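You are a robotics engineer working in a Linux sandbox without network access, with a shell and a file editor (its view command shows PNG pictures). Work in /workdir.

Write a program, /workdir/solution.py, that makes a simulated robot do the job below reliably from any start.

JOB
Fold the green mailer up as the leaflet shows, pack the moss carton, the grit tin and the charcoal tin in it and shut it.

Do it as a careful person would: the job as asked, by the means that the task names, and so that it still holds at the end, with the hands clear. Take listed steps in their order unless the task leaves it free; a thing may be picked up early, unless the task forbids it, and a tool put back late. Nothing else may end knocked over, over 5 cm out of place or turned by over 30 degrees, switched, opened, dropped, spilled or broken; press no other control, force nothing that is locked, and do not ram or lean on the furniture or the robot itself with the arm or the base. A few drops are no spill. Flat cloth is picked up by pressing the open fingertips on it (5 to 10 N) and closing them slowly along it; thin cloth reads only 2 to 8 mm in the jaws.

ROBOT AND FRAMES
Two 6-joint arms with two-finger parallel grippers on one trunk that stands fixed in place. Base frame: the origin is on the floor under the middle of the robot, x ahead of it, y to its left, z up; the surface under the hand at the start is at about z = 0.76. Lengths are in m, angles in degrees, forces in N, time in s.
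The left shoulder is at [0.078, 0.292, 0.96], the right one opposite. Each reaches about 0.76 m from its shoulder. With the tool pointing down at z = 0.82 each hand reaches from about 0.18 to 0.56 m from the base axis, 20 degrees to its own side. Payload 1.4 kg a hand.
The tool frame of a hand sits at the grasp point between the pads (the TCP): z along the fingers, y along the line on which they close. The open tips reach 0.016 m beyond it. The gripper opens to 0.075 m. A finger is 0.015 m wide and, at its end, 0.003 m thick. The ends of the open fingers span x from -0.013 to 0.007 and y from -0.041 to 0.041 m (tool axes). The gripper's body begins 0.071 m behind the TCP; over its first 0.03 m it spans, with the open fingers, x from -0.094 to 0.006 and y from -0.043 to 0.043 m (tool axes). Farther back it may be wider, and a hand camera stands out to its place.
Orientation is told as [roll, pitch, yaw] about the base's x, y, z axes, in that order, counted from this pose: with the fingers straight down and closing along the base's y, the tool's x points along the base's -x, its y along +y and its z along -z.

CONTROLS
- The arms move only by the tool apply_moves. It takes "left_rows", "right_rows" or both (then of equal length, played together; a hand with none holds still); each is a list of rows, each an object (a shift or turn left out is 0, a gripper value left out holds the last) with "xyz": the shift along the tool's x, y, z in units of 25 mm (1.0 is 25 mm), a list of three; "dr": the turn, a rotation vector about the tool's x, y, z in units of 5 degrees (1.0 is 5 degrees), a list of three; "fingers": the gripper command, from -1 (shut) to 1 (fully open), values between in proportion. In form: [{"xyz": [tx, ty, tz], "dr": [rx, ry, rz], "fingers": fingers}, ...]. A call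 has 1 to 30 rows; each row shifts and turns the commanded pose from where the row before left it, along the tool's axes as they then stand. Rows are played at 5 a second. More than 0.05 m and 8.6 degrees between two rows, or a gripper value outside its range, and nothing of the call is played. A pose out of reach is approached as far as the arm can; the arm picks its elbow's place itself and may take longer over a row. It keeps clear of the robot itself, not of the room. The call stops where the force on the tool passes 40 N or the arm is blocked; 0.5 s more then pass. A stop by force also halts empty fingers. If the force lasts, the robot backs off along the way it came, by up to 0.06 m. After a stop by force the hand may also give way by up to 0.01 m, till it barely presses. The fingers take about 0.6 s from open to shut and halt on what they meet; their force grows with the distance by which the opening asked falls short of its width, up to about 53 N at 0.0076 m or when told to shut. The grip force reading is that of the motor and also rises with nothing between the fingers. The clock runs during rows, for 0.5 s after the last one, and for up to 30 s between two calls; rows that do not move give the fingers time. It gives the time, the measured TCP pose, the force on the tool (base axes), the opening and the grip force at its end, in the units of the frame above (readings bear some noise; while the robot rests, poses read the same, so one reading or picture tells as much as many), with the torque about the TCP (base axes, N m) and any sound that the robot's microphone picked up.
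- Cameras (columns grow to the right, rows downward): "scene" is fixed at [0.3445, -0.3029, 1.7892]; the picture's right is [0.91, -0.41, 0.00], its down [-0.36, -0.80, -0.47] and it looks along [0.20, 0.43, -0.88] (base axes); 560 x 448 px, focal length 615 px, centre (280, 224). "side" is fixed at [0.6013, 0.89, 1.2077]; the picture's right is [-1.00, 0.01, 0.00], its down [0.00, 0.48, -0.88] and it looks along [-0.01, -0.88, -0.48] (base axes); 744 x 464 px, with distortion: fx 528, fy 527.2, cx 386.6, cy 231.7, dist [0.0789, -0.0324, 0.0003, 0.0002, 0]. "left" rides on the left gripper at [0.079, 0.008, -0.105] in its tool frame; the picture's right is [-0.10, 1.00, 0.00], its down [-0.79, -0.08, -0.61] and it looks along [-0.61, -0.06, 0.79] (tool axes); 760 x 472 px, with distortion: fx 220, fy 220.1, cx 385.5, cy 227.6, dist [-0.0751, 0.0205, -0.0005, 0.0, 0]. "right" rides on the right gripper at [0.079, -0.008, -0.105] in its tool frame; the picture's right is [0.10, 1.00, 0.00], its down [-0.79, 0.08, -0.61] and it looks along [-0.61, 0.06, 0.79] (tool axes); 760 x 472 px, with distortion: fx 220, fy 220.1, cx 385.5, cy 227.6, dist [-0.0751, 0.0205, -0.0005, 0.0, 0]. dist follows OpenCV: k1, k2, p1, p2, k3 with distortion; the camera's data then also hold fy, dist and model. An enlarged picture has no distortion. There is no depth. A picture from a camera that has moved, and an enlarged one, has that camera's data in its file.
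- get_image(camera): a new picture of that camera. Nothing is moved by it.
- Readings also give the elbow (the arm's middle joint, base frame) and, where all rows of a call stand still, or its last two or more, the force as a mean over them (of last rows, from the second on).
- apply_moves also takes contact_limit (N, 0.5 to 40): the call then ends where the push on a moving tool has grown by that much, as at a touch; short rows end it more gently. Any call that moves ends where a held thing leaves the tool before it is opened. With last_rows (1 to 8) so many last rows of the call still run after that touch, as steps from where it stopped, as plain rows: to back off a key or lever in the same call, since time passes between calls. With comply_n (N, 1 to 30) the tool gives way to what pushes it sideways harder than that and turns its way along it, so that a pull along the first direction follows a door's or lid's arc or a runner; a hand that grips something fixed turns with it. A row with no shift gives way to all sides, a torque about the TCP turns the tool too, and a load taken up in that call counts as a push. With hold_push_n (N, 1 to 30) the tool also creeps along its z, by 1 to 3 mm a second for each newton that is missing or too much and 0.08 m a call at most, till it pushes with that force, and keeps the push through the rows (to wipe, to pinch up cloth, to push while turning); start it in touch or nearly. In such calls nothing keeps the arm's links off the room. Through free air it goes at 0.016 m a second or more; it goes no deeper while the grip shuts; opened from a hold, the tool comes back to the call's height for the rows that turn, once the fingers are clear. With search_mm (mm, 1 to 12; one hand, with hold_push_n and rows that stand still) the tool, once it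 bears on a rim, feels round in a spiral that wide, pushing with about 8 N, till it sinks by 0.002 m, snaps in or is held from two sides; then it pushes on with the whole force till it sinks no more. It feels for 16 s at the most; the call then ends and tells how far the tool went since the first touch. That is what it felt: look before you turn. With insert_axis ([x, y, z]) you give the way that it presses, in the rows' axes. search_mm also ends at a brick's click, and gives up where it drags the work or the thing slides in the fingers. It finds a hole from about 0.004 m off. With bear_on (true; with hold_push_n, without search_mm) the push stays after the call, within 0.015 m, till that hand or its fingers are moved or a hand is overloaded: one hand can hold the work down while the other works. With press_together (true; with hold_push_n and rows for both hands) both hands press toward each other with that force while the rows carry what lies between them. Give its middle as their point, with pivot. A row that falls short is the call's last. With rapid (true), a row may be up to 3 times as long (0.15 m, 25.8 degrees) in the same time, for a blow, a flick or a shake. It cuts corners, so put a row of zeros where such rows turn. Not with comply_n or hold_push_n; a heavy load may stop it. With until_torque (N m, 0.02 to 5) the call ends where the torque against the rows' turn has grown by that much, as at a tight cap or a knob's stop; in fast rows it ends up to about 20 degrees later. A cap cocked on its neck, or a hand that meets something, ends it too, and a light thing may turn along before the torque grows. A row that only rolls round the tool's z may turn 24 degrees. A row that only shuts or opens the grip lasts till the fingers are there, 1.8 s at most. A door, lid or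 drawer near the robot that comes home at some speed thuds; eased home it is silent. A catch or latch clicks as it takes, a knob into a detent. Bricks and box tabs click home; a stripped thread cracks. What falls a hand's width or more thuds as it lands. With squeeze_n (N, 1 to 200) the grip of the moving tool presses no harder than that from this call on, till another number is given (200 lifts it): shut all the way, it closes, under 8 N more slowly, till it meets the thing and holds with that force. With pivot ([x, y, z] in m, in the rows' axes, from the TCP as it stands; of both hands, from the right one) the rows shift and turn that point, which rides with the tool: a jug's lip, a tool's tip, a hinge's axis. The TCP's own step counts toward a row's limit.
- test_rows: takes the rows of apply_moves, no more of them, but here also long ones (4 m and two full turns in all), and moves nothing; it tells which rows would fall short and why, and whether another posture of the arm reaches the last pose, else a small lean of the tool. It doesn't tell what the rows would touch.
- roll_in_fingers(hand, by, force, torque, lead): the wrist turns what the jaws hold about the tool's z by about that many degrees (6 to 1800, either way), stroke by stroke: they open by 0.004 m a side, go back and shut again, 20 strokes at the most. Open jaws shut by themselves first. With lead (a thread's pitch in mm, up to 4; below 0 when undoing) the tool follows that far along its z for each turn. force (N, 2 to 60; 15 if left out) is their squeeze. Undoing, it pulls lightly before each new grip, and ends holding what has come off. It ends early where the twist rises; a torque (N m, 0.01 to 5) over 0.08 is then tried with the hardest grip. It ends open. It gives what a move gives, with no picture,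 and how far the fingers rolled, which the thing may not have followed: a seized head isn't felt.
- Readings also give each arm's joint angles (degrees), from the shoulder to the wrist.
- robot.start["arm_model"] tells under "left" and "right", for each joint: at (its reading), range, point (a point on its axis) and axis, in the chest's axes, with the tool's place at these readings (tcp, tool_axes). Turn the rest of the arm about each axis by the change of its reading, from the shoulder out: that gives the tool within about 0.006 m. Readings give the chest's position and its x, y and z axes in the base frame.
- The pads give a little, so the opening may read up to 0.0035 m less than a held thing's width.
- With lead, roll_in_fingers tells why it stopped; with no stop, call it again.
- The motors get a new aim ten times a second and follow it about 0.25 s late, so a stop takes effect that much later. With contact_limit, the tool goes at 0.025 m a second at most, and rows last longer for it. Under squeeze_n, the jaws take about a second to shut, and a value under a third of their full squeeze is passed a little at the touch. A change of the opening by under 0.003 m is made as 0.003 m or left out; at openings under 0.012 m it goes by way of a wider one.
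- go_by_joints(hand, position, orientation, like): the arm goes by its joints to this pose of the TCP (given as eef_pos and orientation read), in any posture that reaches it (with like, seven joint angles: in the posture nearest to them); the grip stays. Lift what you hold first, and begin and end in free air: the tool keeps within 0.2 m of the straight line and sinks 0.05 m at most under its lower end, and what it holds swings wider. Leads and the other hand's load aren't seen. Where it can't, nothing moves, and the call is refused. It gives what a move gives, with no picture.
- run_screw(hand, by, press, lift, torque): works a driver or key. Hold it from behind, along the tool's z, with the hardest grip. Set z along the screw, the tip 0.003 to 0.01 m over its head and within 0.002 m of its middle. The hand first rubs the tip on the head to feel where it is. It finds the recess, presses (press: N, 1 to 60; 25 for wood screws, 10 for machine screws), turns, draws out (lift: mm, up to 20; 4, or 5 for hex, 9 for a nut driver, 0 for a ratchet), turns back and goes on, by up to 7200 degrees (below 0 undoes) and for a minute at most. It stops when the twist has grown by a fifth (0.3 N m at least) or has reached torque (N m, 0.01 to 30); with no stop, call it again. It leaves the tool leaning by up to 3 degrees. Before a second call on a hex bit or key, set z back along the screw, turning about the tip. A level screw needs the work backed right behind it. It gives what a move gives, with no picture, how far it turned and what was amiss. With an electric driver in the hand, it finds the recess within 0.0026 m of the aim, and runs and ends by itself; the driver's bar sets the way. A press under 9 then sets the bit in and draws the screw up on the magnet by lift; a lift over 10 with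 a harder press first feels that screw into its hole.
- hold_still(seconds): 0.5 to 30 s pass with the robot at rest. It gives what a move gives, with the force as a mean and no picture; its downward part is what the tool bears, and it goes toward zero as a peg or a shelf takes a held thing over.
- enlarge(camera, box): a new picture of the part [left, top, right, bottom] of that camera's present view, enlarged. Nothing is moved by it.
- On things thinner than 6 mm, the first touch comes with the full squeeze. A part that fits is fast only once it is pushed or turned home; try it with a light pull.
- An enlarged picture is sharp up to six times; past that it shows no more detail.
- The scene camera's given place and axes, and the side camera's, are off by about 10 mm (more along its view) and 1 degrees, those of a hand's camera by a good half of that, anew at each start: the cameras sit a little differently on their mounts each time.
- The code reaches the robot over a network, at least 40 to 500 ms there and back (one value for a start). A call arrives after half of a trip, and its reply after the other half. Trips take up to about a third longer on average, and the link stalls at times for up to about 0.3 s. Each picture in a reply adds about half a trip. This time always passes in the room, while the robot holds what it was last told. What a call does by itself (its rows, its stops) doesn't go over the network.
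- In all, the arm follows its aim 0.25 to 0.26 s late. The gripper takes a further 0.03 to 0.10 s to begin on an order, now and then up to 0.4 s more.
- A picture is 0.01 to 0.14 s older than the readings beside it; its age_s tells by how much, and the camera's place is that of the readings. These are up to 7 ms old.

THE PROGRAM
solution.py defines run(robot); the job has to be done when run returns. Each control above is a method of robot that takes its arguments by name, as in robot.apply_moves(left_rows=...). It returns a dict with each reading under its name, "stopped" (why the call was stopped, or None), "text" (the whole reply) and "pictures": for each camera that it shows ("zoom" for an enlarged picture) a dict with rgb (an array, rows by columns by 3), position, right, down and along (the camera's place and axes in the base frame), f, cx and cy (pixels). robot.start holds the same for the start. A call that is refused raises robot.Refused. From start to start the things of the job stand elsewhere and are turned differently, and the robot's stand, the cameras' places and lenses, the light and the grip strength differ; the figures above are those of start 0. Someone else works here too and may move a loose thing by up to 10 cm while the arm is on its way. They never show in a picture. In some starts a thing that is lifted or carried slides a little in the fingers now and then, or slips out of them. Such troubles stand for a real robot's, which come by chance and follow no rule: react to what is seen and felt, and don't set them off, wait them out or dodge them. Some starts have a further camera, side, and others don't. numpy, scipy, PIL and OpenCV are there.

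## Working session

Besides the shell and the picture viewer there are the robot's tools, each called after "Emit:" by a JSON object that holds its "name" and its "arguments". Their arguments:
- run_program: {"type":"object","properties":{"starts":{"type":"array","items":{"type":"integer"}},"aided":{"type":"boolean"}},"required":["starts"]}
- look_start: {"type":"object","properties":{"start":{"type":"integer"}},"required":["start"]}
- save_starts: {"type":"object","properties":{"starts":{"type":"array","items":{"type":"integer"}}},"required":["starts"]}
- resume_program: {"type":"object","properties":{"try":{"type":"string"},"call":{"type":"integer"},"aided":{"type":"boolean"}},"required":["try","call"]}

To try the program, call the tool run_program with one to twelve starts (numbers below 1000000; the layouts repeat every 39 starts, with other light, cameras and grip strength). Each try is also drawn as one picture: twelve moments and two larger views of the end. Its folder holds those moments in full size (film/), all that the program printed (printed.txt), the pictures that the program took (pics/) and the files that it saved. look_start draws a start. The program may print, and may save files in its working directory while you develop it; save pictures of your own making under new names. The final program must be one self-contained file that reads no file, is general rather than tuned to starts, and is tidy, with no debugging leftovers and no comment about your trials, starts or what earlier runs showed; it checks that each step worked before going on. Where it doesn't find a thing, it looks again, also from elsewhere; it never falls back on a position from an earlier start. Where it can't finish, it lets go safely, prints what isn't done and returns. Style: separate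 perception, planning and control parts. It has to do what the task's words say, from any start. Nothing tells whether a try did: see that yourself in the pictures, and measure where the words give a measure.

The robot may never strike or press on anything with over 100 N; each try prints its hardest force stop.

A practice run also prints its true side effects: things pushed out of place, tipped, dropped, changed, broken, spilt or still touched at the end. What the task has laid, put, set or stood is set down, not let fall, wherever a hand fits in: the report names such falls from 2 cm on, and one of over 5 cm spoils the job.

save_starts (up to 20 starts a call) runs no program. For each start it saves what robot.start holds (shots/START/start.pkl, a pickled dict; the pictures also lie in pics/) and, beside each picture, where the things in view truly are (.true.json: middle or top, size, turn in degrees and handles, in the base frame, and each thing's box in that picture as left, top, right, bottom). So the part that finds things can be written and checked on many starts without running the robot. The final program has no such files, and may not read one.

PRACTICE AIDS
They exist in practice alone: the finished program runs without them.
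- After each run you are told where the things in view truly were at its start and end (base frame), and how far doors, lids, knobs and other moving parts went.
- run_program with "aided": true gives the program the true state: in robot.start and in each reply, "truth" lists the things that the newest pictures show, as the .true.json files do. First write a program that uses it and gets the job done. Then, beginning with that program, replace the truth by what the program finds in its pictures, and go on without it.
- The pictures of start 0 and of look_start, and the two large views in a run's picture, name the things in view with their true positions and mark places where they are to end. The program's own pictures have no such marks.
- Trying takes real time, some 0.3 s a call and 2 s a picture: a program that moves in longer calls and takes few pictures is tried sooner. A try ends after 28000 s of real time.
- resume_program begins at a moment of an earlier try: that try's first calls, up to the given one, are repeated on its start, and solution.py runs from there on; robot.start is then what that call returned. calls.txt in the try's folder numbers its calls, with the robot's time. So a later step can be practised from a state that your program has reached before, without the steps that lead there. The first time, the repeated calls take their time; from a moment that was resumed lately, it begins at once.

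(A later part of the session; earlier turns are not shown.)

```bash
cd /workdir && cat src/e_job.py
```

```text
# ======================================================================================
# The job
# ======================================================================================

PARK = {'left': frame(Arm.DOWN, [0.30, 0.37, 1.02]), 'right': frame(Arm.DOWN, [0.30, -0.35, 1.02])}
FAR_AWAY = Mailer(on_table(5, 0, 0))


class Job:
    def __init__(self, robot):
        self.hands = Hands(robot)
        self.arms = self.hands.arms
        start = {name: View(picture) for name, picture in robot.start['pictures'].items()}
        self.seats = {hand: inverse(self.hands.read_pose(hand)) @ start[hand].pose for hand in SIDE}
        self.planner = Planner(self.arms, Room(*find_table(start['scene'])))
        self.mailer = FAR_AWAY
        self.held = None

    def go(self, hand, pose, opening=None, rest=1, load=0.):
        """Take a hand to a pose through free air."""
        opening = self.hands.opening[hand] if opening is None else opening
        start, goal = self.hands.joints(hand), self.arms[hand].joints_at(pose)
        other = self.hands.balls(OTHER[hand])
        for width in (opening, self.hands.opening[hand]):
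            path = self.planner.path(hand, start, goal, width, self.mailer, other, load)
            if path is not None:
                return self.hands.travel(hand, path, width, rest)
        raise Trouble(f'the {hand} hand finds no free way')

    def park(self, hand):
        self.go(hand, PARK[hand])

    def approach(self, stroke):
        self.go(stroke.hand, stroke.poses[0], stroke.ways[0].opening)

    def run_stroke(self, stroke):
        self.approach(stroke)
        self.hands.run(stroke)
        self.mailer = stroke.ways[-1].mailer

    def options(self, hand, variants, choices, other=None):
        strokes = [stroke for rank, ways in enumerate(variants)
                   for stroke in self.planner.strokes(hand, ways, (choices[0], choices[1] + 0.5 * rank), other)]
        if not strokes:
            raise Trouble(f'the {hand} hand cannot get at the mailer')
        return sorted(strokes, key=lambda stroke: -stroke.score)

    def choose(self, hand, variants, choices):
        """The best stroke that is clear of the other arm where it stands."""
        return self.options(hand, variants, choices, self.hands.balls(OTHER[hand]))[0]

    def survey(self):
        """Find the blank, and measure the arms and cameras against it."""
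        for hand in SIDE:
            self.park(hand)
        blank, _ = find_blank([self.hands.view('scene')])
        sightings, mounts = [], {}
        for hand in SIDE:
            views = []
            for pose in self.planner.survey_poses(hand, blank, self.seats[hand], self.hands.balls(OTHER[hand])):
                self.go(hand, pose, WIDE, rest=2)
                views.append(self.hands.view(hand))
                camera, information, fit = camera_from_blank(views[-1], blank, [0.02] * 3 + [3] * 3)
                if fit > 0.5:
                    sightings.append((hand, self.hands.read_pose(hand), camera, information))
            mounts[hand] = mount_from_fingers(views[:3], self.seats[hand])
            self.park(hand)
        self.mailer, self.misfit = calibrate(self.arms, sightings, mounts, self.seats, blank)
        scene = self.hands.view('scene')
        self.hands.cameras['scene'] = camera_from_blank(scene, self.mailer, [0.015] * 3 + [1.5] * 3, (14, 8, 5, 3, 2))[0]

    def lay_out(self):
        """Slide the blank to where a finger gets at its front edge."""
        shift = self.planner.room.prying_place(self.mailer)
        goal = self.mailer.pose[:3, 3] + shift
        for _ in range(4):
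            if norm(shift) < 0.009:
                return
            self.run_stroke(self.choose('left', [drag_ways(self.mailer, shift)], ANY_POSTURE))
            self.look()
            shift = goal - self.mailer.pose[:3, 3]

    def floor_holds(self, hand, later, spots=((20, 20), (20, 45), (-10, 20), (20, 65), (-10, 65), (-25, 65)), force=14):
        return self.options(hand, [press_ways(self.mailer, (u, SIDE[hand] * v), force, later) for u, v in spots], ANY_POSTURE)

    def hold_floor(self, stroke):
        self.approach(stroke)
        self.hands.follow(stroke.part(1, 4))
        self.held, self.hold_way = stroke, stroke.ways[3]

    def let_go(self):
        stroke, self.held = self.held, None
        way = self.hold_way
        loose = Way(way.place, way.mailer, stroke.ways[0].opening, facing=way.facing, swing=way.swing)
        clear = Way(way.place + way.swing @ stroke.ways[0].swing.T @ (stroke.ways[0].place - stroke.ways[1].place), way.mailer, loose.opening, swing=way.swing)
        if self.hands.push[stroke.hand].any():
            self.hands.follow(Stroke(stroke.hand, [loose.but(opening=way.opening, speed=0.05)], stroke.rotation), rest=1)
        if loose.opening != way.opening:
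            self.hands.grip(stroke.hand, loose.opening, 3)
        self.hands.follow(Stroke(stroke.hand, [clear], stroke.rotation), rest=0)

    def edge_options(self, hand, build, pitches, other=None):
        strokes = [stroke for spin, v in itertools.product((-90, 90), SIDE[hand] * np.array([28, 50]))
                   for stroke in self.planner.strokes(hand, build(v, np.sign(spin)), postures(
                       self.mailer.pose, pitches, around(0, 20, 5), either(spin)), other)]
        if not strokes:
            raise Trouble('no finger gets at the front edge')
        return sorted(strokes, key=lambda stroke: -stroke.score)

    def lever(self, hand):
        """Bend the flat front wall up so far that a finger gets under it."""
        stroke = self.edge_options(hand, functools.partial(lever_ways, self.mailer), either(2.5),
                                   self.hands.balls(OTHER[hand]))[0]
        self.approach(stroke)
        self.hands.follow(stroke.part(0, 4))
        self.hands.grip(hand, 0, 6, squeeze_n=12)
        self.hands.follow(stroke.part(4, 9), rest=4)
        self.hands.follow(stroke.part(9), squeeze_n=200)
        self.mailer = stroke.ways[-1].mailer
        self.look()

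    def raise_front(self):
        hand = 'left' if yaw_of(self.mailer.pose) < 25 else 'right'
        overhang = self.mailer.at(-120.7, SIDE[hand] * 40)[0] < self.planner.room.front - 0.018
        for _ in range(3):
            if not overhang and self.mailer.angles['front'] < 6:
                self.lever(hand)
        works = self.edge_options(hand, lambda v, finger: wedge_ways(self.mailer, v, finger, 132, 1), around(22, 3, 3))
        hold, work = self.planner.team(self.floor_holds(
            OTHER[hand], [self.mailer.folded({'front': 135})], [(u, v) for u in (12, 24) for v in (0, 20, 45)], 22), works)
        self.park(hand)
        self.hold_floor(hold)
        self.run_stroke(work)
        self.look()
        self.park(hand)
        self.let_go()

    def carry_to(self, hand, pose):
        """Take the mailer by its front wall and slide it to a pose."""
        start = self.mailer.pose
        moves = [blend(start, pose, share) @ inverse(start) for share in np.linspace(0.25, 1, 4)]
        self.hold_wall(self.wall_grips(hand, moves=moves)[0], len(moves))
        self.look()

    def set_out(self):
        self.park('left')
        self.carry_to('right', self.planner.room.work_place(self.mailer, 12))
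        self.let_go()

    def wall_grips(self, hand, angles=(), moves=(), spots=(30, 55), slant=25):
        side = SIDE[hand]
        variants = []
        for v in spots:
            ways = front_grip_ways(self.mailer, side * v, angles)
            variants.append(ways + [carried(ways[-1], move) for move in moves])
        return self.options(hand, variants, postures(self.mailer.pose, either(0), around(-side * slant, 30, 5), either(-90, 90)))

    def hold_wall(self, stroke, turns=0):
        self.approach(stroke)
        self.hands.follow(stroke.part(0, 2))
        self.hands.grip(stroke.hand, 0)
        self.hands.follow(stroke.part(2, 3 + turns))
        self.held, self.hold_way = stroke, stroke.ways[2 + turns]
        self.mailer = self.hold_way.mailer

    def rolled(self, side, angle, pivot):
        """The motion that raises one side of the mailer."""
        return hinge(self.mailer.at(0, -side * pivot), self.mailer.along(X), side * angle)

    def tilt(self, move):
        self.hands.follow(Stroke(self.held.hand, [carried(self.hold_way, move).but(speed=0.04)], self.held.rotation))

    def bear_down(self, force=12):
        self.hands.follow(Stroke(self.held.hand, [self.hold_way.but(push=-force * Z, speed=0.04)], self.held.rotation))

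    def side_holds(self, hand, later=()):
        side = SIDE[hand]
        return self.options(hand, [press_ways(self.mailer, (u, side * v), 16, later) for u in (-15, 5) for v in (150, 180)],
                            postures(self.mailer.pose, around(10, 30, 15), around(-side * 30, 20), around(0, 90, 30)))

    def raise_back(self):
        flat, roll = self.mailer, self.rolled(1, 11, 130)
        lifted = flat.moved(roll @ flat.pose)

        def lift(mailer):
            return [lid_way(mailer, angle, out=-4) for angle in (10, 24, 38, 52, 66, 82)] + [lid_way(mailer, 28, 28, -4)]

        def swing(mailer):
            return ([lid_way(mailer, angle, 30) for angle in (30, 48, 66, 82, 100, 118)] + [lid_way(mailer, 134, 30).but(dwell=8)]
                    + [lid_way(mailer, angle, 68) for angle in (110, 88)] + [lid_way(mailer, 68, 68, out) for out in (0, 50)])

        slip = [lid_way(flat, 0, out=out).but(mailer=lifted) for out in (42, -4)]
        works = self.options('left', [slip + lift(flat) + swing(flat)], postures(flat.pose, around(15, 30), around(-54, 12, 4), around(0, 30)))
        hold, work = self.planner.team(self.floor_holds('right', [flat.folded({'back': 84})], force=15), [work.part(0, 9) for work in works])
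        grip = self.planner.team(self.wall_grips('right', moves=[roll]), [work.part(0, 2)])[0]
        self.hold_wall(grip)
        self.approach(work)
        self.tilt(roll)
        self.hands.follow(work.part(0, 2))
        self.tilt(np.eye(4))
        self.let_go()
        self.mailer = flat
        self.hold_floor(hold)
        self.look()
        flat = flat.moved(self.mailer.pose)
        self.hands.run(Stroke('left', lift(flat), work.rotation))
        peek(self, 'down', 'left')
        self.mailer = flat.folded({'back': 30})
        self.let_go()
        self.look()
        later = [flat.folded({'back': a}) for a in (100, 135)] + [flat.folded({'front': a}) for a in (110, 140, 165)]
        self.hold_floor(self.side_holds('right', later)[0])
        self.hands.run(Stroke('left', swing(flat.moved(self.mailer.pose)), work.rotation))
        self.mailer = self.mailer.folded({'back': 74})
        self.look()

    def overbend(self):
        work = self.choose('left', [fold_ways(self.mailer, 'front', (-110, v), 162, sag=0.012, dwell=12) for v in (25, -25)], ANY_POSTURE)
        self.approach(work)
        self.hands.run(work)
        self.mailer = work.ways[-1].mailer
        self.look()
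        self.park('left')
        self.let_go()

    def turn_ears(self, hand):
        side = SIDE[hand]
        for name, u in ((f'{hand} front ear', -82), (f'{hand} back ear', 80)):
            ways = fold_ways(self.mailer, name, (u, side * 128), 142)
            if u > 0:
                ways[2:-3] = [way.but(mailer=way.mailer.folded({'back': 92}), touch=[name]) for way in ways[2:-3]]
            self.run_stroke(self.choose(hand, [ways], postures(self.mailer.pose, around(15, 18, 6), around(-side * 32, 18, 6), around(side * 65, 48, 12))))
            self.look()
        self.park(hand)

    def left_ears(self):
        self.look()
        self.hold_wall(self.wall_grips('right', (90,), [], (45, 30), 32)[0], 1)
        self.bear_down()
        self.look()
        self.turn_ears('left')
        self.let_go()
        peek(self, 'loose', 'right')
        self.park('right')

    def right_ears(self):
        self.look()
        self.hold_wall(self.wall_grips('left', (90,), [self.rolled(-1, 13, 110)], (45, 30), 32)[0], 1)
        self.bear_down()
        self.look()
        self.turn_ears('right')

    def turn_wall(self, angle):
        """Turn the front wall in the hand that grips it."""
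        way = self.hold_way
        move = hinge(way.mailer.at(-56.5, 0, 1.5), way.mailer.along(Y), angle - way.mailer.angles['front'])
        self.hold_way = carried(way, move).but(mailer=way.mailer.folded({'front': angle}))
        self.mailer = self.mailer.folded({'front': angle})
        self.tilt(np.eye(4))

    def raise_side(self, hand):
        side = SIDE[hand]
        roll = self.rolled(side, 13, 110 if hand == 'right' else 95)
        lifted = self.mailer.moved(roll @ self.mailer.pose)
        work = self.choose(hand, [heave_ways(self.mailer, lifted, hand, u) for u in (0, -10, 10)],
                           postures(self.mailer.pose, around(10, 30), around(-side * 50, 10, 5), around(0, 30, 15)))
        self.approach(work)
        self.tilt(roll)
        self.hands.follow(work.part(0, 2))
        self.tilt(np.eye(4))
        self.bear_down()
        self.hands.follow(work.part(2))
        self.mailer = work.ways[-1].mailer

    def ear_hold(self, hand):
        return self.options(hand, [ear_grip_ways(self.mailer, hand)], postures(self.mailer.pose, around(40, 15, 5), either(0), either(0)))

    def roll_over(self, hand):
        ears = {f'{hand} {part} ear': 90 for part in ('front', 'back')}
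        work = self.options(hand, [roll_over_ways(self.mailer.folded(ears), hand)], postures(self.mailer.pose, either(44), either(0), either(0)))[0]
        self.approach(work)
        self.hands.follow(work.part(0, 8))
        if hand == 'right':
            self.let_go()
            self.look()
            self.hold_wall(self.choose('left', [ear_grip_ways(self.mailer, 'left')], postures(self.mailer.pose, around(40, 15, 5), either(0), either(0))), 2)
            self.bear_down(8)
        self.look()
        work = Stroke(hand, roll_over_ways(self.mailer, hand), work.rotation)
        self.hands.follow(work.part(8, -1))
        peek(self, 'over', hand, work.ways[-2].point)
        way = work.ways[-1]
        def locked(tag):
            A = peek(self, tag, hand).angles
            return A[f'{hand} top'] > 80 and A[f'{hand} top'] + A[f'{hand} inner'] > 172
        self.hands.follow(Stroke(hand, [way], work.rotation), rest=4)
        self.hands.grip(hand, 0.0075, 3)
        low = way.but(place=carry(work.poses[-1], PALM) - 0.005 * Z, point=PALM, opening=0.0075, speed=0.05)
        self.hands.follow(Stroke(hand, [low.but(push=-18 * Z)], work.rotation))
        locked('press')
        self.hands.follow(Stroke(hand, [low.but(push=-18 * Z, opening=0.016), low.but(push=-22 * Z, opening=0.016)], work.rotation), rest=4)
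        locked('open')
        self.hands.follow(Stroke(hand, [low.but(speed=0.12, opening=0.016), way.but(opening=0.03)], work.rotation))
        if not locked('check'):
            rotation = self.mailer.pose[:3, :3] @ lean(25, 0, 0)
            up = way.but(place=self.mailer.at(-10, SIDE[hand] * 90, 84), opening=0.03, speed=0.08)
            down = up.but(place=up.place - 0.014 * Z, opening=0., speed=0.02, facing=-Z)
            self.hands.follow(Stroke(hand, [way.but(place=way.place + 0.062 * Z, opening=0.03, speed=0.08)], work.rotation), rest=0)
            self.hands.follow(Stroke(hand, [up, up.but(opening=0.), down, down.but(push=-24 * Z, speed=0.05)], rotation))
            locked('tip')
            self.hands.follow(Stroke(hand, [up.but(opening=0.)], rotation))
            if not locked('check'):
                raise Trouble('no click')
        self.mailer = self.mailer.folded({f'{hand} {part}': 90 for part in ('outer', 'top', 'inner', 'front ear', 'back ear')})
        self.hands.follow(Stroke(hand, [way.but(place=way.place + 0.065 * Z, opening=0.03, speed=0.08)], work.rotation))

    def right_side(self):
        self.turn_wall(87)
        self.raise_side('right')
        self.turn_wall(90)
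        self.bear_down()
        self.look()

    def right_over(self):
        self.roll_over('right')
        self.let_go()
        self.park('left')

    def left_side(self):
        self.look()
        start, goal = self.mailer.pose, self.planner.room.work_place(self.mailer, 0)
        moves = [blend(start, goal, share) @ inverse(start) for share in np.linspace(0.25, 1, 4)]
        moves.append(moves[-1] @ self.rolled(1, 13, 95))
        variants = [ways + [carried(ways[-1], move) for move in moves] for ways in (side_grip_ways(self.mailer, 'right', u) for u in (0, -10, 10, 20))]
        grips = self.options('right', variants, postures(self.mailer.pose, around(45, 15, 5), either(0), either(0)))
        self.hold_wall(grips[0], 4)
        self.look()
        self.raise_side('left')
        self.look()

    def left_over(self):
        self.roll_over('left')
        self.let_go()
        self.park('left')
        self.look()

    def pack_good(self, name, lowered, final):
        room, rounded = self.planner.room, GOODS[name][0] == GOODS[name][1]
        headings = np.arange(25, 56, 5) if rounded else [0]
        choices = np.array([(heading, tilt) for heading in headings for tilt in range(15, 50, 5)], float)
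        rotations = self.mailer.pose[:3, :3] @ turn(Z, choices[:, 0]) @ lean(choices[:, 1], 0, 0)
        strokes = []
        for spin in range(0, 360, 20 if rounded else 180):
            ways = pack_ways(self.mailer, name, room.goods[name] @ frame(turn(Z, spin)), lowered, final)
            wide = [way.but(opening=way.opening or GOODS[name][1]) for way in ways]
            strokes += [Stroke('right', ways, s.rotation, s.margin, s.cost) for s in self.planner.strokes(
                'right', wide, (rotations, ((choices[:, 1] - 30) / 30) ** 2), self.hands.balls('left'))]
        if not strokes:
            raise Trouble(f'the {name} is out of reach')
        work = max(strokes, key=lambda stroke: stroke.score)
        self.approach(work)
        self.hands.follow(work.part(0, 2))
        self.hands.grip('right', 0, 7, squeeze_n=20)
        del room.goods[name]
        self.hands.follow(work.part(3, 4))
        self.go('right', work.poses[4], load=0.03)
        self.look()
        self.hands.follow(work.part(4, 7))
        self.hands.follow(work.part(7, 9))
        self.hands.grip('right', work.ways[9].opening, 3, squeeze_n=200)
        self.hands.follow(work.part(10))
        room.goods[name] = self.mailer.pose @ frame(place=mm(*final, 3))
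        self.look()

    def pack(self):
        self.find_goods()
        self.pack_good('moss carton', (4, -34), (4, -34))
        self.pack_good('grit tin', (4, 27), (4, 2))
        self.pack_good('charcoal tin', (10, 53), (10, 44))

    STEPS = ['survey', 'lay_out', 'raise_front', 'set_out', 'raise_back', 'overbend', 'left_ears', 'right_ears', 'right_side', 'right_over', 'left_side', 'left_over', 'pack']
```

```bash
cd /workdir && cat src/b_per.py
```

```text
# ======================================================================================
# Perception
# ======================================================================================

def sample(image, pixels):
    """Bilinear samples at a two-dimensional array of pixels."""
    pixels = pixels.astype(np.float32)
    return cv2.remap(image, pixels[..., 0], pixels[..., 1], cv2.INTER_LINEAR,
                     borderMode=cv2.BORDER_REPLICATE)


class View:
    """A picture with its camera's pose, and the spheres of the arms that may hide things in it."""

    def __init__(self, picture):
        self.rgb = cv2.GaussianBlur(picture['rgb'].astype(np.float32), (0, 0), 0.7)
        self.focal = np.array([picture['f'], picture.get('fy', picture['f'])])
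        self.centre = np.array([picture['cx'], picture['cy']]) - 0.5
        self.lens = np.asarray(picture.get('dist', np.zeros(5)), float)
        left, _, right = np.linalg.svd(np.stack([picture[k] for k in ('right', 'down', 'along')], 1))
        self.pose = frame(left @ right, picture['position'])
        self.blockers = np.zeros((0, 3)), np.zeros(0)
        red, green, blue = np.moveaxis(self.rgb, 2, 0)
        self.excess = green - red
        self.greenness = np.log((green + 8) / (red + 8))
        self.light = np.log(self.rgb.max(2) + 60)

    def pixels(self, points, pose=None):
        pose = self.pose if pose is None else pose
        local = (points - pose[:3, 3]) @ pose[:3, :3]
        ray = np.clip(local[..., :2] / np.maximum(local[..., 2:], 1e-3), -4, 4)
        x, y, square = ray[..., :1], ray[..., 1:], (ray ** 2).sum(-1, keepdims=True)
        k1, k2, p1, p2, k3 = self.lens
        skew = np.concatenate([2 * p1 * x * y + p2 * (square + 2 * x * x),
                               2 * p2 * x * y + p1 * (square + 2 * y * y)], -1)
        bent = ray * (1 + square * (k1 + square * (k2 + square * k3))) + skew
        return bent * self.focal + self.centre

    def framed(self, pixels, border=4):
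        size = np.array(self.rgb.shape[1::-1])
        return ((pixels > border) & (pixels < size - 1 - border)).all(-1)

    def sees(self, points, pose=None):
        """Which points lie in the picture with no arm in front of them."""
        pose = self.pose if pose is None else pose
        rays = points - pose[:3, 3]
        centres, radii = self.blockers[0] - pose[:3, 3], self.blockers[1]
        along = unit(rays) @ centres.T
        beside = np.sqrt(np.maximum((centres ** 2).sum(1) - along ** 2, 0))
        hidden = (beside < radii + 0.004) & (along > 0.045) & (along < norm(rays)[..., None])
        return self.framed(self.pixels(points, pose)) & ~hidden.any(-1)

    def from_above(self, xs, ys, height=TABLE):
        """The picture laid on a level plane (rows along x), and where that is in the picture."""
        grid = np.stack([*np.meshgrid(xs, ys, indexing='ij'), np.full((len(xs), len(ys)), height)], -1)
        pixels = self.pixels(grid)
        return sample(self.rgb, pixels), self.framed(pixels, 1)


def seek_steps(strength, offsets, radius):
    """The offset and strength of the likeliest step on each of several profiles."""
    peaks = (strength >= np.roll(strength, 1, 1)) & (strength >= np.roll(strength, -1, 1))
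    peaks[:, [0, -1]] = False
    score = peaks * strength * np.exp(-(offsets / radius) ** 2)
    rows, best = np.arange(len(score)), np.clip(score.argmax(1), 1, len(offsets) - 2)
    before, at, after = (strength[rows, best + k] for k in (-1, 0, 1))
    fine = np.clip((before - after) / (2 * (before - 2 * at + after) - 1e-9), -1, 1)
    return offsets[best] + fine * (offsets[1] - offsets[0]), np.where(score.max(1) > 0, at, 0)


class Profiles:
    """Lines across edges in a picture, running from the inside out."""

    def __init__(self, view, pose, points, tangents, outward, radius):
        self.middle = view.pixels(points, pose)
        along = unit(view.pixels(points + 1e-3 * tangents, pose) - self.middle)
        out = view.pixels(points + 1e-3 * outward, pose) - self.middle
        normal = along[:, ::-1] * [-1, 1]
        self.normal = normal * np.where((normal * out).sum(1) < 0, -1, 1)[:, None]
        self.offsets = np.arange(-radius - 1, radius + 1.1, 0.5)
        self.radius = radius

    def read(self, image, shift):
        steps = (self.offsets + shift)[None, :, None]
        return sample(image, self.middle[:, None] + self.normal[:, None] * steps)

    def fall(self, image):
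        return self.read(image, -1) - self.read(image, 1)

    def best(self, strength):
        """Pixels of the likeliest steps, and their strength."""
        offset, height = seek_steps(strength, self.offsets, self.radius)
        return self.middle + self.normal * offset[:, None], height


def align(match, spread, radii, start=None):
    """Fit parameters with Gaussian priors to edges that are sought ever closer to the model.

    match(x, radius) finds the edges and returns a function that gives the model's distances
    from them in pixels. Returns the parameters, their information matrix and the distances.
    """
    spread = np.asarray(spread, float)
    x = np.zeros(len(spread)) if start is None else start
    for radius in radii:
        distances = match(x, radius)
        misses = distances(x)
        slopes = np.stack([distances(x + step) - misses for step in np.diag(spread * 1e-3)], 1) * 1e3
        scale, change = max(0.8, radius / 5), np.zeros(len(x))
        for _ in range(8):
            weights = 1 / (1 + ((misses + slopes @ change) / scale) ** 2) / (2 * scale) ** 2
            information = slopes.T @ (slopes * weights[:, None]) + np.eye(len(x))
            change = -np.linalg.solve(information, slopes.T @ (weights * misses) + x / spread)
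        x = x + change * spread
    return x, information / np.outer(spread, spread), distances(x)


class Edges:
    """Points along the outlines of the mailer's panels, as they lie in the blank."""

    def __init__(self, spacing=0.006):
        rows = []
        for index, (name, panel) in enumerate(PANELS.items()):
            for start, end, normal in zip(panel.outline, np.roll(panel.outline, -1, 0), panel.normals):
                count = max(1, round(norm(end - start) / spacing))
                for share in (np.arange(count) + 0.5) / count:
                    point = start + (end - start) * share
                    notch = name == 'front' and abs(point[1]) < 0.014 and point[0] < -0.1
                    tab = abs(point[1]) > 0.225 and 0.015 < abs(point[0]) < 0.044
                    joined = any(other.outside(point + 0.0006 * normal) < 0 for other in PANELS.values())
                    if not (notch or tab):
                        rows.append((index, joined, *point, *normal))
        for u, side, (v, way) in itertools.product((-36, -29.5, -23, 23, 29.5, 36), (1, -1),
                                                   ((84.3, 1), (88.9, -1))):
            rows.append((0, False, *mm(u, side * v, 0), 0, side * way, 0))
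        rows = np.array(rows, float)
        self.panel, self.cut = rows[:, 0].astype(int), rows[:, 1] == 0
        self.points, self.normals = rows[:, 2:5], rows[:, 5:]

    def placed(self, mailer, eye):
        """Places, tangents and outward normals on the faces that are turned to the eye."""
        frames = np.array(list(mailer.frames.values()))[self.panel]
        points, faces = carry(frames, self.points), frames[:, :3, 2]
        normals = rotate(frames, self.normals)
        lift = np.sign(((eye - points) * faces).sum(1))[:, None] * faces * CARD / 2
        return points + lift, np.cross(faces, normals), normals


EDGES = Edges()


def card_border(view, profiles):
    """Where green card gives way to something else."""
    inside, beyond = profiles.read(view.greenness, -2.5), profiles.read(view.greenness, 1)
    fits = (inside > 0.2) & (beyond < 0.25)
    if profiles.radius > 6:
        fits &= profiles.read(view.greenness, 5) < 0.15
    pixels, strength = profiles.best(profiles.fall(view.excess) * fits)
    return pixels, (strength > 8) & view.framed(pixels)


def camera_from_blank(view, blank, spread, radii=(36, 24, 14, 8, 5, 3, 3)):
    """The camera's pose that a picture of the flat blank gives, its information and the fit."""
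    points, tangents, normals = (a[EDGES.cut] for a in EDGES.placed(blank, view.pose[:3, 3]))

    def match(x, radius):
        pose = view.pose @ motion(x)
        profiles = Profiles(view, pose, points, tangents, normals, radius)
        pixels, found = card_border(view, profiles)
        found &= view.sees(points, pose)
        return lambda y: ((view.pixels(points[found], view.pose @ motion(y)) - pixels[found])
                          * profiles.normal[found]).sum(1)

    x, information, misses = align(match, spread, radii)
    pose = view.pose @ motion(x)
    return pose, information, (abs(misses) < 1.2).sum() / max(60, view.sees(points, pose).sum())


def green_from_above(view, xs, ys):
    """A map of the table: 1 where it is green, -1 where it is wood, 0 where that is not seen."""
    rgb, framed = view.from_above(xs, ys)
    greenness = np.log((rgb[..., 1] + 8) / (rgb[..., 0] + 8))
    green = (greenness > 0.22) & (rgb[..., 1] > rgb[..., 2])
    return (framed * (1.0 * green - (greenness < -0.15))).astype(np.float32)


def find_blank(views):
    """The flat blank's rough pose by its outline, and the share of it that is seen as green."""
    cell, half = 0.005, 62
    xs, ys = np.arange(-0.15, 1.0, cell), np.arange(-0.55, 0.8, cell)
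    table = np.clip(sum(green_from_above(view, xs, ys) for view in views), -1, 1)
    best = (-np.inf, None)
    for yaw in range(-180, 180, 3):
        shape = np.zeros((2 * half + 1,) * 2, np.uint8)
        for panel in PANELS.values():
            corners = rotate(turn(Z, yaw), panel.outline)[:, 1::-1] / cell + half
            cv2.fillConvexPoly(shape, np.round(corners * 16).astype(np.int32), 1, shift=4)
        template = 2.0 * shape - cv2.dilate(shape, np.ones((7, 7), np.uint8))
        scores = cv2.matchTemplate(table, template.astype(np.float32), cv2.TM_CCORR)
        i, j = np.unravel_index(scores.argmax(), scores.shape)
        best = max(best, (scores[i, j] / shape.sum(), (xs[i + half], ys[j + half], yaw)))
    return Mailer(on_table(*best[1])), best[0]


def finger_edges(opening):
    """Points, tangents and outward normals along the fingers' outline as the hand camera sees it."""
    corners = mm([8.8, 18.45, -45], [8.3, 6.4, -15.5], [7.8, 1.8, 12.1], [5.7, 0, 14.4],
                 [-6, 0, 14.4], [-29.2, 0, -17])
    rows = []
    for side in (1, -1):
        line = (corners + [0, opening / 2, 0]) * [1, side, 1]
        for i, (count, out) in enumerate(((12, side * Y), (10, side * Y), (2, Z + X), (4, -side * Y),
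                                          (8, -side * Y))):
            rows += [(*(line[i] + (line[i + 1] - line[i]) * k / (count + 1)),
                      *unit(line[i + 1] - line[i]), *out) for k in range(1, count + 1)]
    return np.split(np.array(rows), 3, 1)


MOUNT_SPREAD = np.r_[[0.006] * 3, [0.7] * 3]


def mount_from_fingers(views, seat):
    """The hand camera's shift from its nominal seat, by the open fingers in its pictures."""
    points, tangents, normals = finger_edges(WIDE)

    def match(x, radius):
        found = []
        for view in views:
            profiles = Profiles(view, seat @ motion(x), points, tangents, normals, radius)
            dark = profiles.read(view.light, -2) < np.log(60 + 85)
            pixels, strength = profiles.best(-profiles.fall(view.light) * dark)
            found.append((pixels, profiles.normal * (strength > 0.1)[:, None]))
        return lambda y: np.concatenate([
            ((views[0].pixels(points, seat @ motion(y)) - pixels) * normal).sum(1)
            for pixels, normal in found])

    x, information, _ = align(match, MOUNT_SPREAD, (20, 14, 9, 6, 4, 3, 2))
    return x, information / len(views)


def whitener(information, repeatability):
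    return np.linalg.cholesky(np.linalg.inv(np.linalg.inv(information) + np.diag(repeatability) ** 2)).T


def calibrate(arms, sightings, mounts, seats, blank):
    """Set the arms' joint offsets, base and camera mount, and return the blank's pose.

    A sighting is (hand, tool pose as read, camera pose as seen against the blank, information).
    """
    spread = np.r_[[2.5] * 6, [0.007] * 3, [0.4] * 3, MOUNT_SPREAD]
    spread = np.r_[spread, spread, 0.05, 0.05, 10]
    weights = [whitener(s[3], [0.0007] * 3 + [0.15] * 3) for s in sightings]
    mount_weights = {h: whitener(m[1], [0.0005] * 3 + [0.1] * 3) for h, m in mounts.items()}

    def adopt(x):
        for hand, part in zip(arms, x[:36].reshape(2, 18)):
            foot = frame(place=arms[hand].pivots[0])
            arms[hand].offsets = part[:6]
            arms[hand].base = foot @ motion(part[6:12]) @ inverse(foot)
            arms[hand].mount = seats[hand] @ motion(part[12:])
        return blank.pose @ frame(turn(Z, x[38]), [x[36], x[37], 0])

    def misses(scaled):
        x = scaled * spread
        shift = adopt(x) @ inverse(blank.pose)
        rows = [scaled]
        for hand, part in zip(arms, x[:36].reshape(2, 18)):
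            rows.append(mount_weights[hand] @ (part[12:] - mounts[hand][0]))
            mine = [i for i, sighting in enumerate(sightings) if sighting[0] == hand]
            cameras = arms[hand].true_pose(np.array([sightings[i][1] for i in mine])) @ arms[hand].mount
            rows += [weights[i] @ difference(shift @ sightings[i][2], camera)
                     for i, camera in zip(mine, cameras)]
        return np.concatenate(rows)

    fit = least_squares(misses, np.zeros(len(spread)), loss='soft_l1', f_scale=2, max_nfev=25)
    return Mailer(adopt(fit.x * spread)), np.sqrt(np.mean(fit.fun ** 2))


def chroma(rgb):
    logs = np.log(rgb + 8)
    return np.stack([logs[..., 1] - logs[..., 0], logs[..., 2] - logs[..., 1]], -1)


def find_table(view):
    """The x of the table's front edge and the y of its left edge."""
    cell = 0.004
    xs, ys = np.arange(0.08, 0.75, cell), np.arange(-0.65, 0.85, cell)
    rgb, framed = view.from_above(xs, ys)
    colour, light = chroma(rgb), np.log(rgb[..., 0] + 8)
    warm = framed & (colour[..., 0] < -0.15) & (xs[:, None] > 0.4) & (abs(ys - 0.1) < 0.35)
    wood = (norm(colour - np.median(colour[warm], 0)) < 0.12) & (light > np.median(light[warm]) - 0.9)

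    def border(axis, way):
        """Where wood ends in a marked step, going one way along an axis."""
        inner, outer = (np.roll(light, k * way, axis) for k in (2, -2))
        ends = ~np.roll(wood, -2 * way, axis) | (abs(inner - outer) > 0.25)
        return np.roll(wood, 2 * way, axis) & np.roll(framed, -3 * way, axis) & ends

    def middle_of_peak(scores, places, low, high):
        scores = np.convolve(scores, np.ones(4), 'same')
        return places[np.argmax(scores * (places > low) * (places < high))]

    front = middle_of_peak(border(0, -1)[:, abs(ys - 0.1) < 0.45].sum(1), xs, 0.1, 0.45)
    rows = xs > front + 0.02
    sides = border(1, 1)[rows].sum(0) + np.roll(border(1, -1)[rows].sum(0), round(TABLE_WIDTH / cell))
    return front, middle_of_peak(sides, ys, 0.35, 0.75)
```

```bash
cd /workdir && cat dev.py mk fake.py fall pr load.py; ls runs | tail -20
```

```text
# ---- dev hooks ----
import pickle,io,base64,zlib,traceback,time
np.set_printoptions(suppress=True,linewidth=220,precision=1)
_log=open('log.txt','a')
def log(*a): print(*a,file=_log,flush=True)
SHORT={'front wall':'front','back wall':'back','lid':'lid','tuck flap':'tuck'}
for _h in SIDE:
    for _a,_b in (('front ear',)*2,('back ear',)*2,('outer wall','outer'),('wall top','top'),('inner wall','inner'),('lid wing','wing')): SHORT[f'{_h} {_a}']=f'{_h} {_b}'
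def ab(n): return ''.join(w[0] for w in n.split()) if ' ' in n else n[:2].upper()
def show(A): return ' '.join('%s=%.0f'%(ab(n),a) for n,a in A.items() if abs(a)>=1.5)
class Spy:
    def __init__(s,r,n=0): s.r=r; s.n=n; s.start=r.start; s.Refused=r.Refused; s.truth={}; s.t=0; s.pic=None; s.note(r.start)
    def note(s,x):
        for t in x.get('truth',[]): s.truth[t['name']]=t
        s.t=x.get('time_s',s.t)
        if x.get('pictures'): s.pic=list(x['pictures'].values())[0]
    def __getattr__(s,name):
        def f(**k):
            x=getattr(s.r,name)(**k); s.n+=1; s.note(x)
            if name in('apply_moves','hold_still'):
                for k2 in x:
                    if k2 not in('text','pictures','truth','stopped','time_s') and not k2.startswith(('left','right','chest','stopped')): log('   KEY',s.n,k2,x[k2])
                for l in x['text'].split('\n'):
                    if not l.startswith(('left_','right_','time_s','chest','left joints','right joints')): log('   TXT',s.n,l[:200])
            return x
        return f
class Pk(pickle.Pickler):
    def persistent_id(s,o):
        if isinstance(o,Spy): return '@robot'
        if isinstance(o,type) and globals().get(o.__name__) is o: return o.__name__
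class Un(pickle.Unpickler):
    def persistent_load(s,p): return s.robot if p=='@robot' else globals()[p]
Room.goods={}
_follow=Hands.follow
def follow(s,*st,**k):
    try: _follow(s,*st,**k)
    finally:
        if VERBOSE:
            for x in st:
                w=x.ways[-1]; B=inverse(w.mailer.pose)
                log('   %d %s'%(s.robot.n,x.hand[0]),np.round(carry(B,w.place)*1000),'err',rotate(B,s.tip(x.hand,w.point)-carry(x.poses[-1],w.point))*1000,'P',rotate(B,s.force(x.hand,w.point)),'op %.1f'%(1000*s.width(x.hand)))
Hands.follow=follow
class DevJob(Job):
    def true_mailer(s):
        R=s.hands.robot; t=R.truth.get('green mailer')
        pose=s.gauge@on_table(*t['centre'][:2],t['yaw']+90) if t else s.mailer.pose
        A={SHORT[n[13:]]:t['now'] for n,t in R.truth.items() if n[13:] in SHORT and 'now' in t}
        m=Mailer(pose,s.mailer.angles|A); C={SHORT[n[13:]]:x['centre'] for n,x in R.truth.items() if n[13:] in SHORT}
        def kids(n): return [k for k in PANELS if PANELS[k].parent==n]
        for n in [n for n in m.angles if n not in A]:
            K=[k for k in kids(n)+sum(map(kids,kids(n)),[]) if k in A and (PANELS[k].parent in A or PANELS[k].parent==n or PANELS[k].parent=='lid')]
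            if K and n in('front','back','left outer','right outer'):
                def e(a): f=m.folded({n:a}); return sum(norm(carry(f.frames[k],(PANELS[k].outline.min(0)+PANELS[k].outline.max(0))/2)-carry(s.gauge,C[k]))**2 for k in K)
                A[n]=float(min(range(-5,160),key=e)); m=m.folded({n:A[n]})
        return m,[ab(n) for n in s.mailer.angles if n not in A],t
    def survey(s):
        R=s.hands.robot; Job.survey(s); t=R.truth['green mailer']
        s.gauge=s.mailer.pose@inverse(on_table(*t['centre'][:2],t['yaw']+90))
        a,b=(np.array(R.truth[n]['centre'][:2]) for n in('grit tin','charcoal tin')); r=s.planner.room
        s.planner.room=Room(*find_table(s.hands.view('scene')),s.gauge@on_table(*(a+b)/2,np.degrees(np.arctan2(*(b-a)[::-1]))))
        log('misfit %.2f'%s.misfit,'gauge',difference(on_table(*t['centre'][:2],t['yaw']+90),s.mailer.pose)*[1e3,1e3,1e3,1,1,1],'table %.3f %.3f'%(s.planner.room.front,s.planner.room.left))
    def find_goods(s):
        R=s.hands.robot; s.hands.view('scene'); r=s.planner.room
        for n in GOODS:
            if n not in R.truth:
                x,y=np.clip(View(s.scene_pic).pixels(r.tray[:3,3]),[80,64],[480,384]).astype(int).tolist(); s.hands.view('scene',[x-80,y-64,x+80,y+64])
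            t=R.truth[n]; r.goods[n]=s.gauge@frame(turn(Z,t['yaw']),[*t['centre'][:2],t['foot_top_z'][0]])
    def look(s,*a,**k):
        R=s.hands.robot; R.truth={}; V={}
        c=View(s.scene_pic).pixels(s.mailer.at(40,0,60)); x,y=np.clip(c,[110,88],[450,360]).astype(int).tolist()
        for n,box in (('scene',[x-110,y-88,x+110,y+88]),('left',None),('right',None)):
            v=s.hands.view(n,box); V[n]=(R.pic,v.pose,v.blockers)
        m,missing,t=s.true_mailer()
        for n in [n for n in m.angles if abs(m.angles[n])>8 or abs(s.mailer.angles[n])>8]:
            if ab(n) in missing:
                x,y=np.clip(View(s.scene_pic).pixels(carry(m.frames[n],PANELS[n].outline.mean(0))),[30,24],[530,424]).astype(int).tolist()
                s.hands.view('scene',[x-30,y-24,x+30,y+24]); m,missing,t=s.true_mailer()
        pickle.dump(dict(call=R.n,views=V,truth=(m.pose,m.angles),expected=(s.mailer.pose,s.mailer.angles),missing=missing,raw=R.truth),open('looks.pkl','ab'))
        log('%d %.0fs LOOK'%(R.n,R.t),np.round(m.pose[:2,3]*1000),'%.0f'%yaw_of(m.pose),'tilt',t and t['tilt'],show(m.angles),'?'+','.join(missing) if missing else '')
        s.mailer=m
        G=[(n[:4],carry(inverse(m.pose)@s.gauge,R.truth[n]['centre'])*1000,round(wrap(R.truth[n]['yaw']-yaw_of(m.pose),180)),R.truth[n]['tilt']) for n in GOODS if n in R.truth]
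        G=[g for g in G if abs(g[1][1])<100]
        if G: log('    goods',*G)
def run(robot):
    spy=Spy(robot)
    if CHECK:
        u=Un(io.BytesIO(zlib.decompress(base64.b64decode(CHECK)))); u.robot=spy; job,done,spy.n=u.load(); steps=DevJob.STEPS[DevJob.STEPS.index(done)+1:]
    else: job=DevJob(spy); steps=DevJob.STEPS; job.scene_pic=robot.start['pictures']['scene']
    for name in steps:
        log('==',name,spy.n,'%.0fs'%spy.t)
        try: getattr(job,name)()
        except Exception as e:
            log('FAILED',repr(e),[f.name for f in traceback.extract_tb(e.__traceback__)][1:] if isinstance(e,Trouble) else traceback.format_exc()[-600:])
            job.look(); break
        job.hands.reading={k:v for k,v in job.hands.reading.items() if k not in('pictures','truth')}
        with open(f'ck_{name}_{spy.n}.pkl','wb') as f: Pk(f).dump((job,name,spy.n))
        if name==LAST: break
def peek(s,tag,hand,point=TIP,B=None):
    R=s.hands.robot; R.truth={}; c=View(s.scene_pic).pixels(s.mailer.at(0,SIDE[hand]*80,30)); x,y=np.clip(c,[70,56],[490,392]).astype(int).tolist()
    s.hands.view('scene',[x-60,y-48,x+60,y+48]); m,_,t=s.true_mailer(); I=inverse(B if B is not None else s.mailer.pose); r=s.hands.reading
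    log(R.n,tag,'tip',carry(I,s.hands.tip(hand,point))*1000,'P',rotate(I,s.hands.force(hand,point)),'op %.1f g %.1f'%(r[hand+'_opening']*1000,r[hand+'_gripper_force']),'box',(I@m.pose)[:2,3]*1000,'%.0f'%yaw_of(I@m.pose),show({n:a for n,a in m.angles.items() if ab(n) not in _ and not n.startswith(OTHER[hand])}))
    return m
#!/usr/bin/env python3
# ./mk LAST [run-prefix done-step] [-q]   (dev build)   |   ./mk final
import sys,glob,base64,zlib,os
a=[x for x in sys.argv[1:] if x!='-q']; s=''.join(open(f).read() for f in sorted(glob.glob('src/*.py')))
if a[0]!='final':
    ck=''
    if len(a)>2:
        f=glob.glob(f'runs/{a[1]}*/ck_{a[2]}_[0-9]*.pkl')[0]; ck=base64.b64encode(zlib.compress(open(f,'rb').read())).decode(); print(f)
    s+=f'\nLAST={a[0]!r}\nVERBOSE={"-q" not in sys.argv}\nCHECK={ck!r}\n'+open('dev.py').read()+(open('exp.py').read() if os.path.exists('exp.py') else '')
compile(s,'solution.py','exec'); open('solution.py','w').write(s)
# offline kinematic stand-in: python3 fake.py START [first step]
import sys,pickle,time,traceback
exec(''.join(open(f'src/{f}.py').read() for f in ('a_geo','b_per','c_plan','d_ctl','e_job')))
from scipy.spatial.transform import Rotation as Rot
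np.set_printoptions(suppress=True,linewidth=200,precision=1)
L=pickle.load(open('layouts.pkl','rb')); V='-v' in sys.argv
def angles_of(R,m):
    R=m.pose[:3,:3].T@R@Arm.DOWN; a=Rot.from_matrix(R).as_euler('YXZ',degrees=True); return np.round([-a[0],a[1],a[2]]).astype(int).tolist()
class FakeHands(Hands):
    t=0
    def put(s,h,T,op):
        e=Rot.from_matrix(T[:3,:3]@Arm.DOWN).as_euler('xyz',degrees=True); s.reading=dict(s.reading); s.reading.update({h+'_orientation':e,h+'_eef_pos':T[:3,3],h+'_opening':op})
    def play(s,steps,rest=2,**o):
        s.t+=.2*(max(map(len,steps.values()))+rest)+.8
        for h,a in steps.items():
            for q,op in a:
                T=s.arms[h].forward(q); d=difference(s.aim[h],T); assert norm(d[:3])<.05 and norm(d[3:])<8.6,d
                s.aim[h]=T; s.opening[h]=op
            s.put(h,T,op)
    def follow(s,*st,**k):
        Hands.follow(s,*st,**k)
        for x in st: a=s.arms[x.hand]; q=a.joints_at(x.poses[-1]); s.put(x.hand,a.forward(q-a.SAG*sum(a.torques(q,-x.ways[-1].push))),x.ways[-1].opening)
class FakeJob(Job):
    def look(s,*a,**k):
        for h in SIDE:
            if s.hands.opening[h]==.04 and getattr(s,'rolling',None)==h: s.mailer=s.mailer.folded({f'{h} {p}':90 for p in('outer','top','inner')})
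    def roll_over(s,h): s.rolling=h; Job.roll_over(s,h); s.rolling=None
    def find_goods(s): s.planner.room.goods={n:frame(turn(Z,y),[*c[:2],.726]) for n,(c,y) in s.lay['goods'].items()}
    def survey(s):
        for h in SIDE: s.park(h)
        s.mailer=Mailer(s.lay['blank']); s.planner.room=Room(s.lay['front'],s.lay['left'],s.lay['tray'])
    def approach(s,st):
        if V: print('    ',st.hand[0],np.round(carry(inverse(s.mailer.pose),st.ways[1].place)*1000),angles_of(st.rotation,s.mailer),'m %.1f'%(st.margin*1000))
        if V and st.margin<.003: print("        ",explain(s.planner,st.hand,st.ways,(st.rotation[None],0),s.hands.balls(OTHER[st.hand])))
        s.worst=min(s.worst,st.margin); Job.approach(s,st)
def explain(p,hand,ways,choices,other=None):
    arm=p.arms[hand]; R=choices[0]; T={}
    for i,w in enumerate(ways):
        P=w.poses(R); q=arm.joints_at(P); T[i,'reach']=np.minimum(arm.leeway(arm.motor_aim(P,w.push,w.point)),arm.leeway(q))/1000-.005
        q=np.nan_to_num(q); c,r=arm.balls(q,w.opening); need=r+p.keep
        for n,b in zip(['table','beam','bench','rtab','leaf','tray'],[p.room.table]+p.room.around+p.room.on_tray):
            T[i,n]=(b.gaps(c)-need)[:,FINGERS if 'table' in w.touch and n in('table','tray') else 0:].min(1)
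        for n,f in w.mailer.frames.items():
            l=(c-f[:3,3])@f[:3,:3]; g=np.hypot(np.maximum(PANELS[n].outside(l),0),l[...,2])-CARD/2-need
            if n not in w.touch: T[i,n+'/f']=g[:,:FINGERS].min(1)
            T[i,n]=g[:,FINGERS:].min(1)
        if other is not None: T[i,'arm']=sphere_gaps(c,r,*other)-p.APART
    K=list(T); M=np.array([T[k] for k in K]); b=M.min(0).argmax()
    return 'best %s: '%angles_of(R[b],ways[0].mailer)+' '.join('%d:%s=%.0f'%(*K[i],M[i,b]*1000) for i in np.argsort(M[:,b])[:6])
_st=Planner.strokes; CALLS=[]
def strokes(p,*a):
    CALLS.append(a); return _st(p,*a)
Planner.strokes=strokes
class R:
    def hold_still(s,seconds): j.hands.t+=seconds; return j.hands.reading
def peek(s,tag,h,*a): return s.mailer.folded({f'{h} {p}':90 for p in('outer','top','inner')})
for st in map(int,sys.argv[1].split(',')):
    r=R(); r.start=pickle.load(open(f'shots/{st}/start.pkl','rb')); j=FakeJob(r); j.hands.__class__=FakeHands; j.lay=L[st]; out=[]
    for name in j.STEPS:
        t=time.time(); j.worst=.099
        if V: print(name)
        try: getattr(j,name)()
        except Trouble as e:
            out.append(f'{name} FAILED {e} @{[f.lineno and f.name for f in traceback.extract_tb(sys.exc_info()[2])][1:]}')
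            if V or '-e' in sys.argv:
                for a in CALLS[-int(sys.argv[-1]) if sys.argv[-1].isdigit() else -2:]: print('  !',a[0],explain(j.planner,*a))
            break
        out.append('%s %.0f/%.0fs'%(name,j.worst*1000,time.time()-t))
    print(st,np.round(j.mailer.pose[:2,3]*1000),'%.0fs'%j.hands.t,' '.join(out),flush=True)
#!/bin/bash
export OMP_NUM_THREADS=1
(python3 fake.py 0,2,4,6,8,10,12,14,16,18,20,22,24 "$@" > f1.txt & python3 fake.py 1,3,5,7,9,11,13,15,17,19,21,23 "$@" > f2.txt; wait); cat f1.txt f2.txt | sed 's/survey [0-9/s]* //; s/\/[0-9]*s//g; s/\([a-z]\)[a-z]*_\([a-z]\)[a-z]* \(-\?[0-9]\)/\1\2\3/g' | cut -c1-250
#!/bin/bash
d=$(ls -d runs/${1}* | tail -1); echo $d; cat $d/log.txt $d/printed.txt | grep -v "stops so far" | tr -s ' ' | cut -c1-260
# offline: from load import *; job=load('019_start9','lay_out')
import sys,pickle,glob,io,os
_src=''.join(open(f).read() for f in sorted(glob.glob('/workdir/src/*.py')))
LAST='';VERBOSE=False;CHECK=''
exec(_src+open('/workdir/dev.py').read().replace("open('log.txt','a')","sys.stdout"))
class _R:
    start={}; Refused=Exception
def load(run,step):
    f=glob.glob(f'/workdir/runs/{run}*/ck_{step}_[0-9]*.pkl')[0]; u=Un(open(f,'rb')); u.robot=Spy(_R()); return u.load()[0]
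029_start22
030_start22
031_start22
032_start22
033_start22
034_start22
035_start22
036_start22
037_start22
038_start22
039_start22
040_start22
041_start22
042_start22
043_start22
044_start22
045_start22
046_start22
047_start22
048_start22
```

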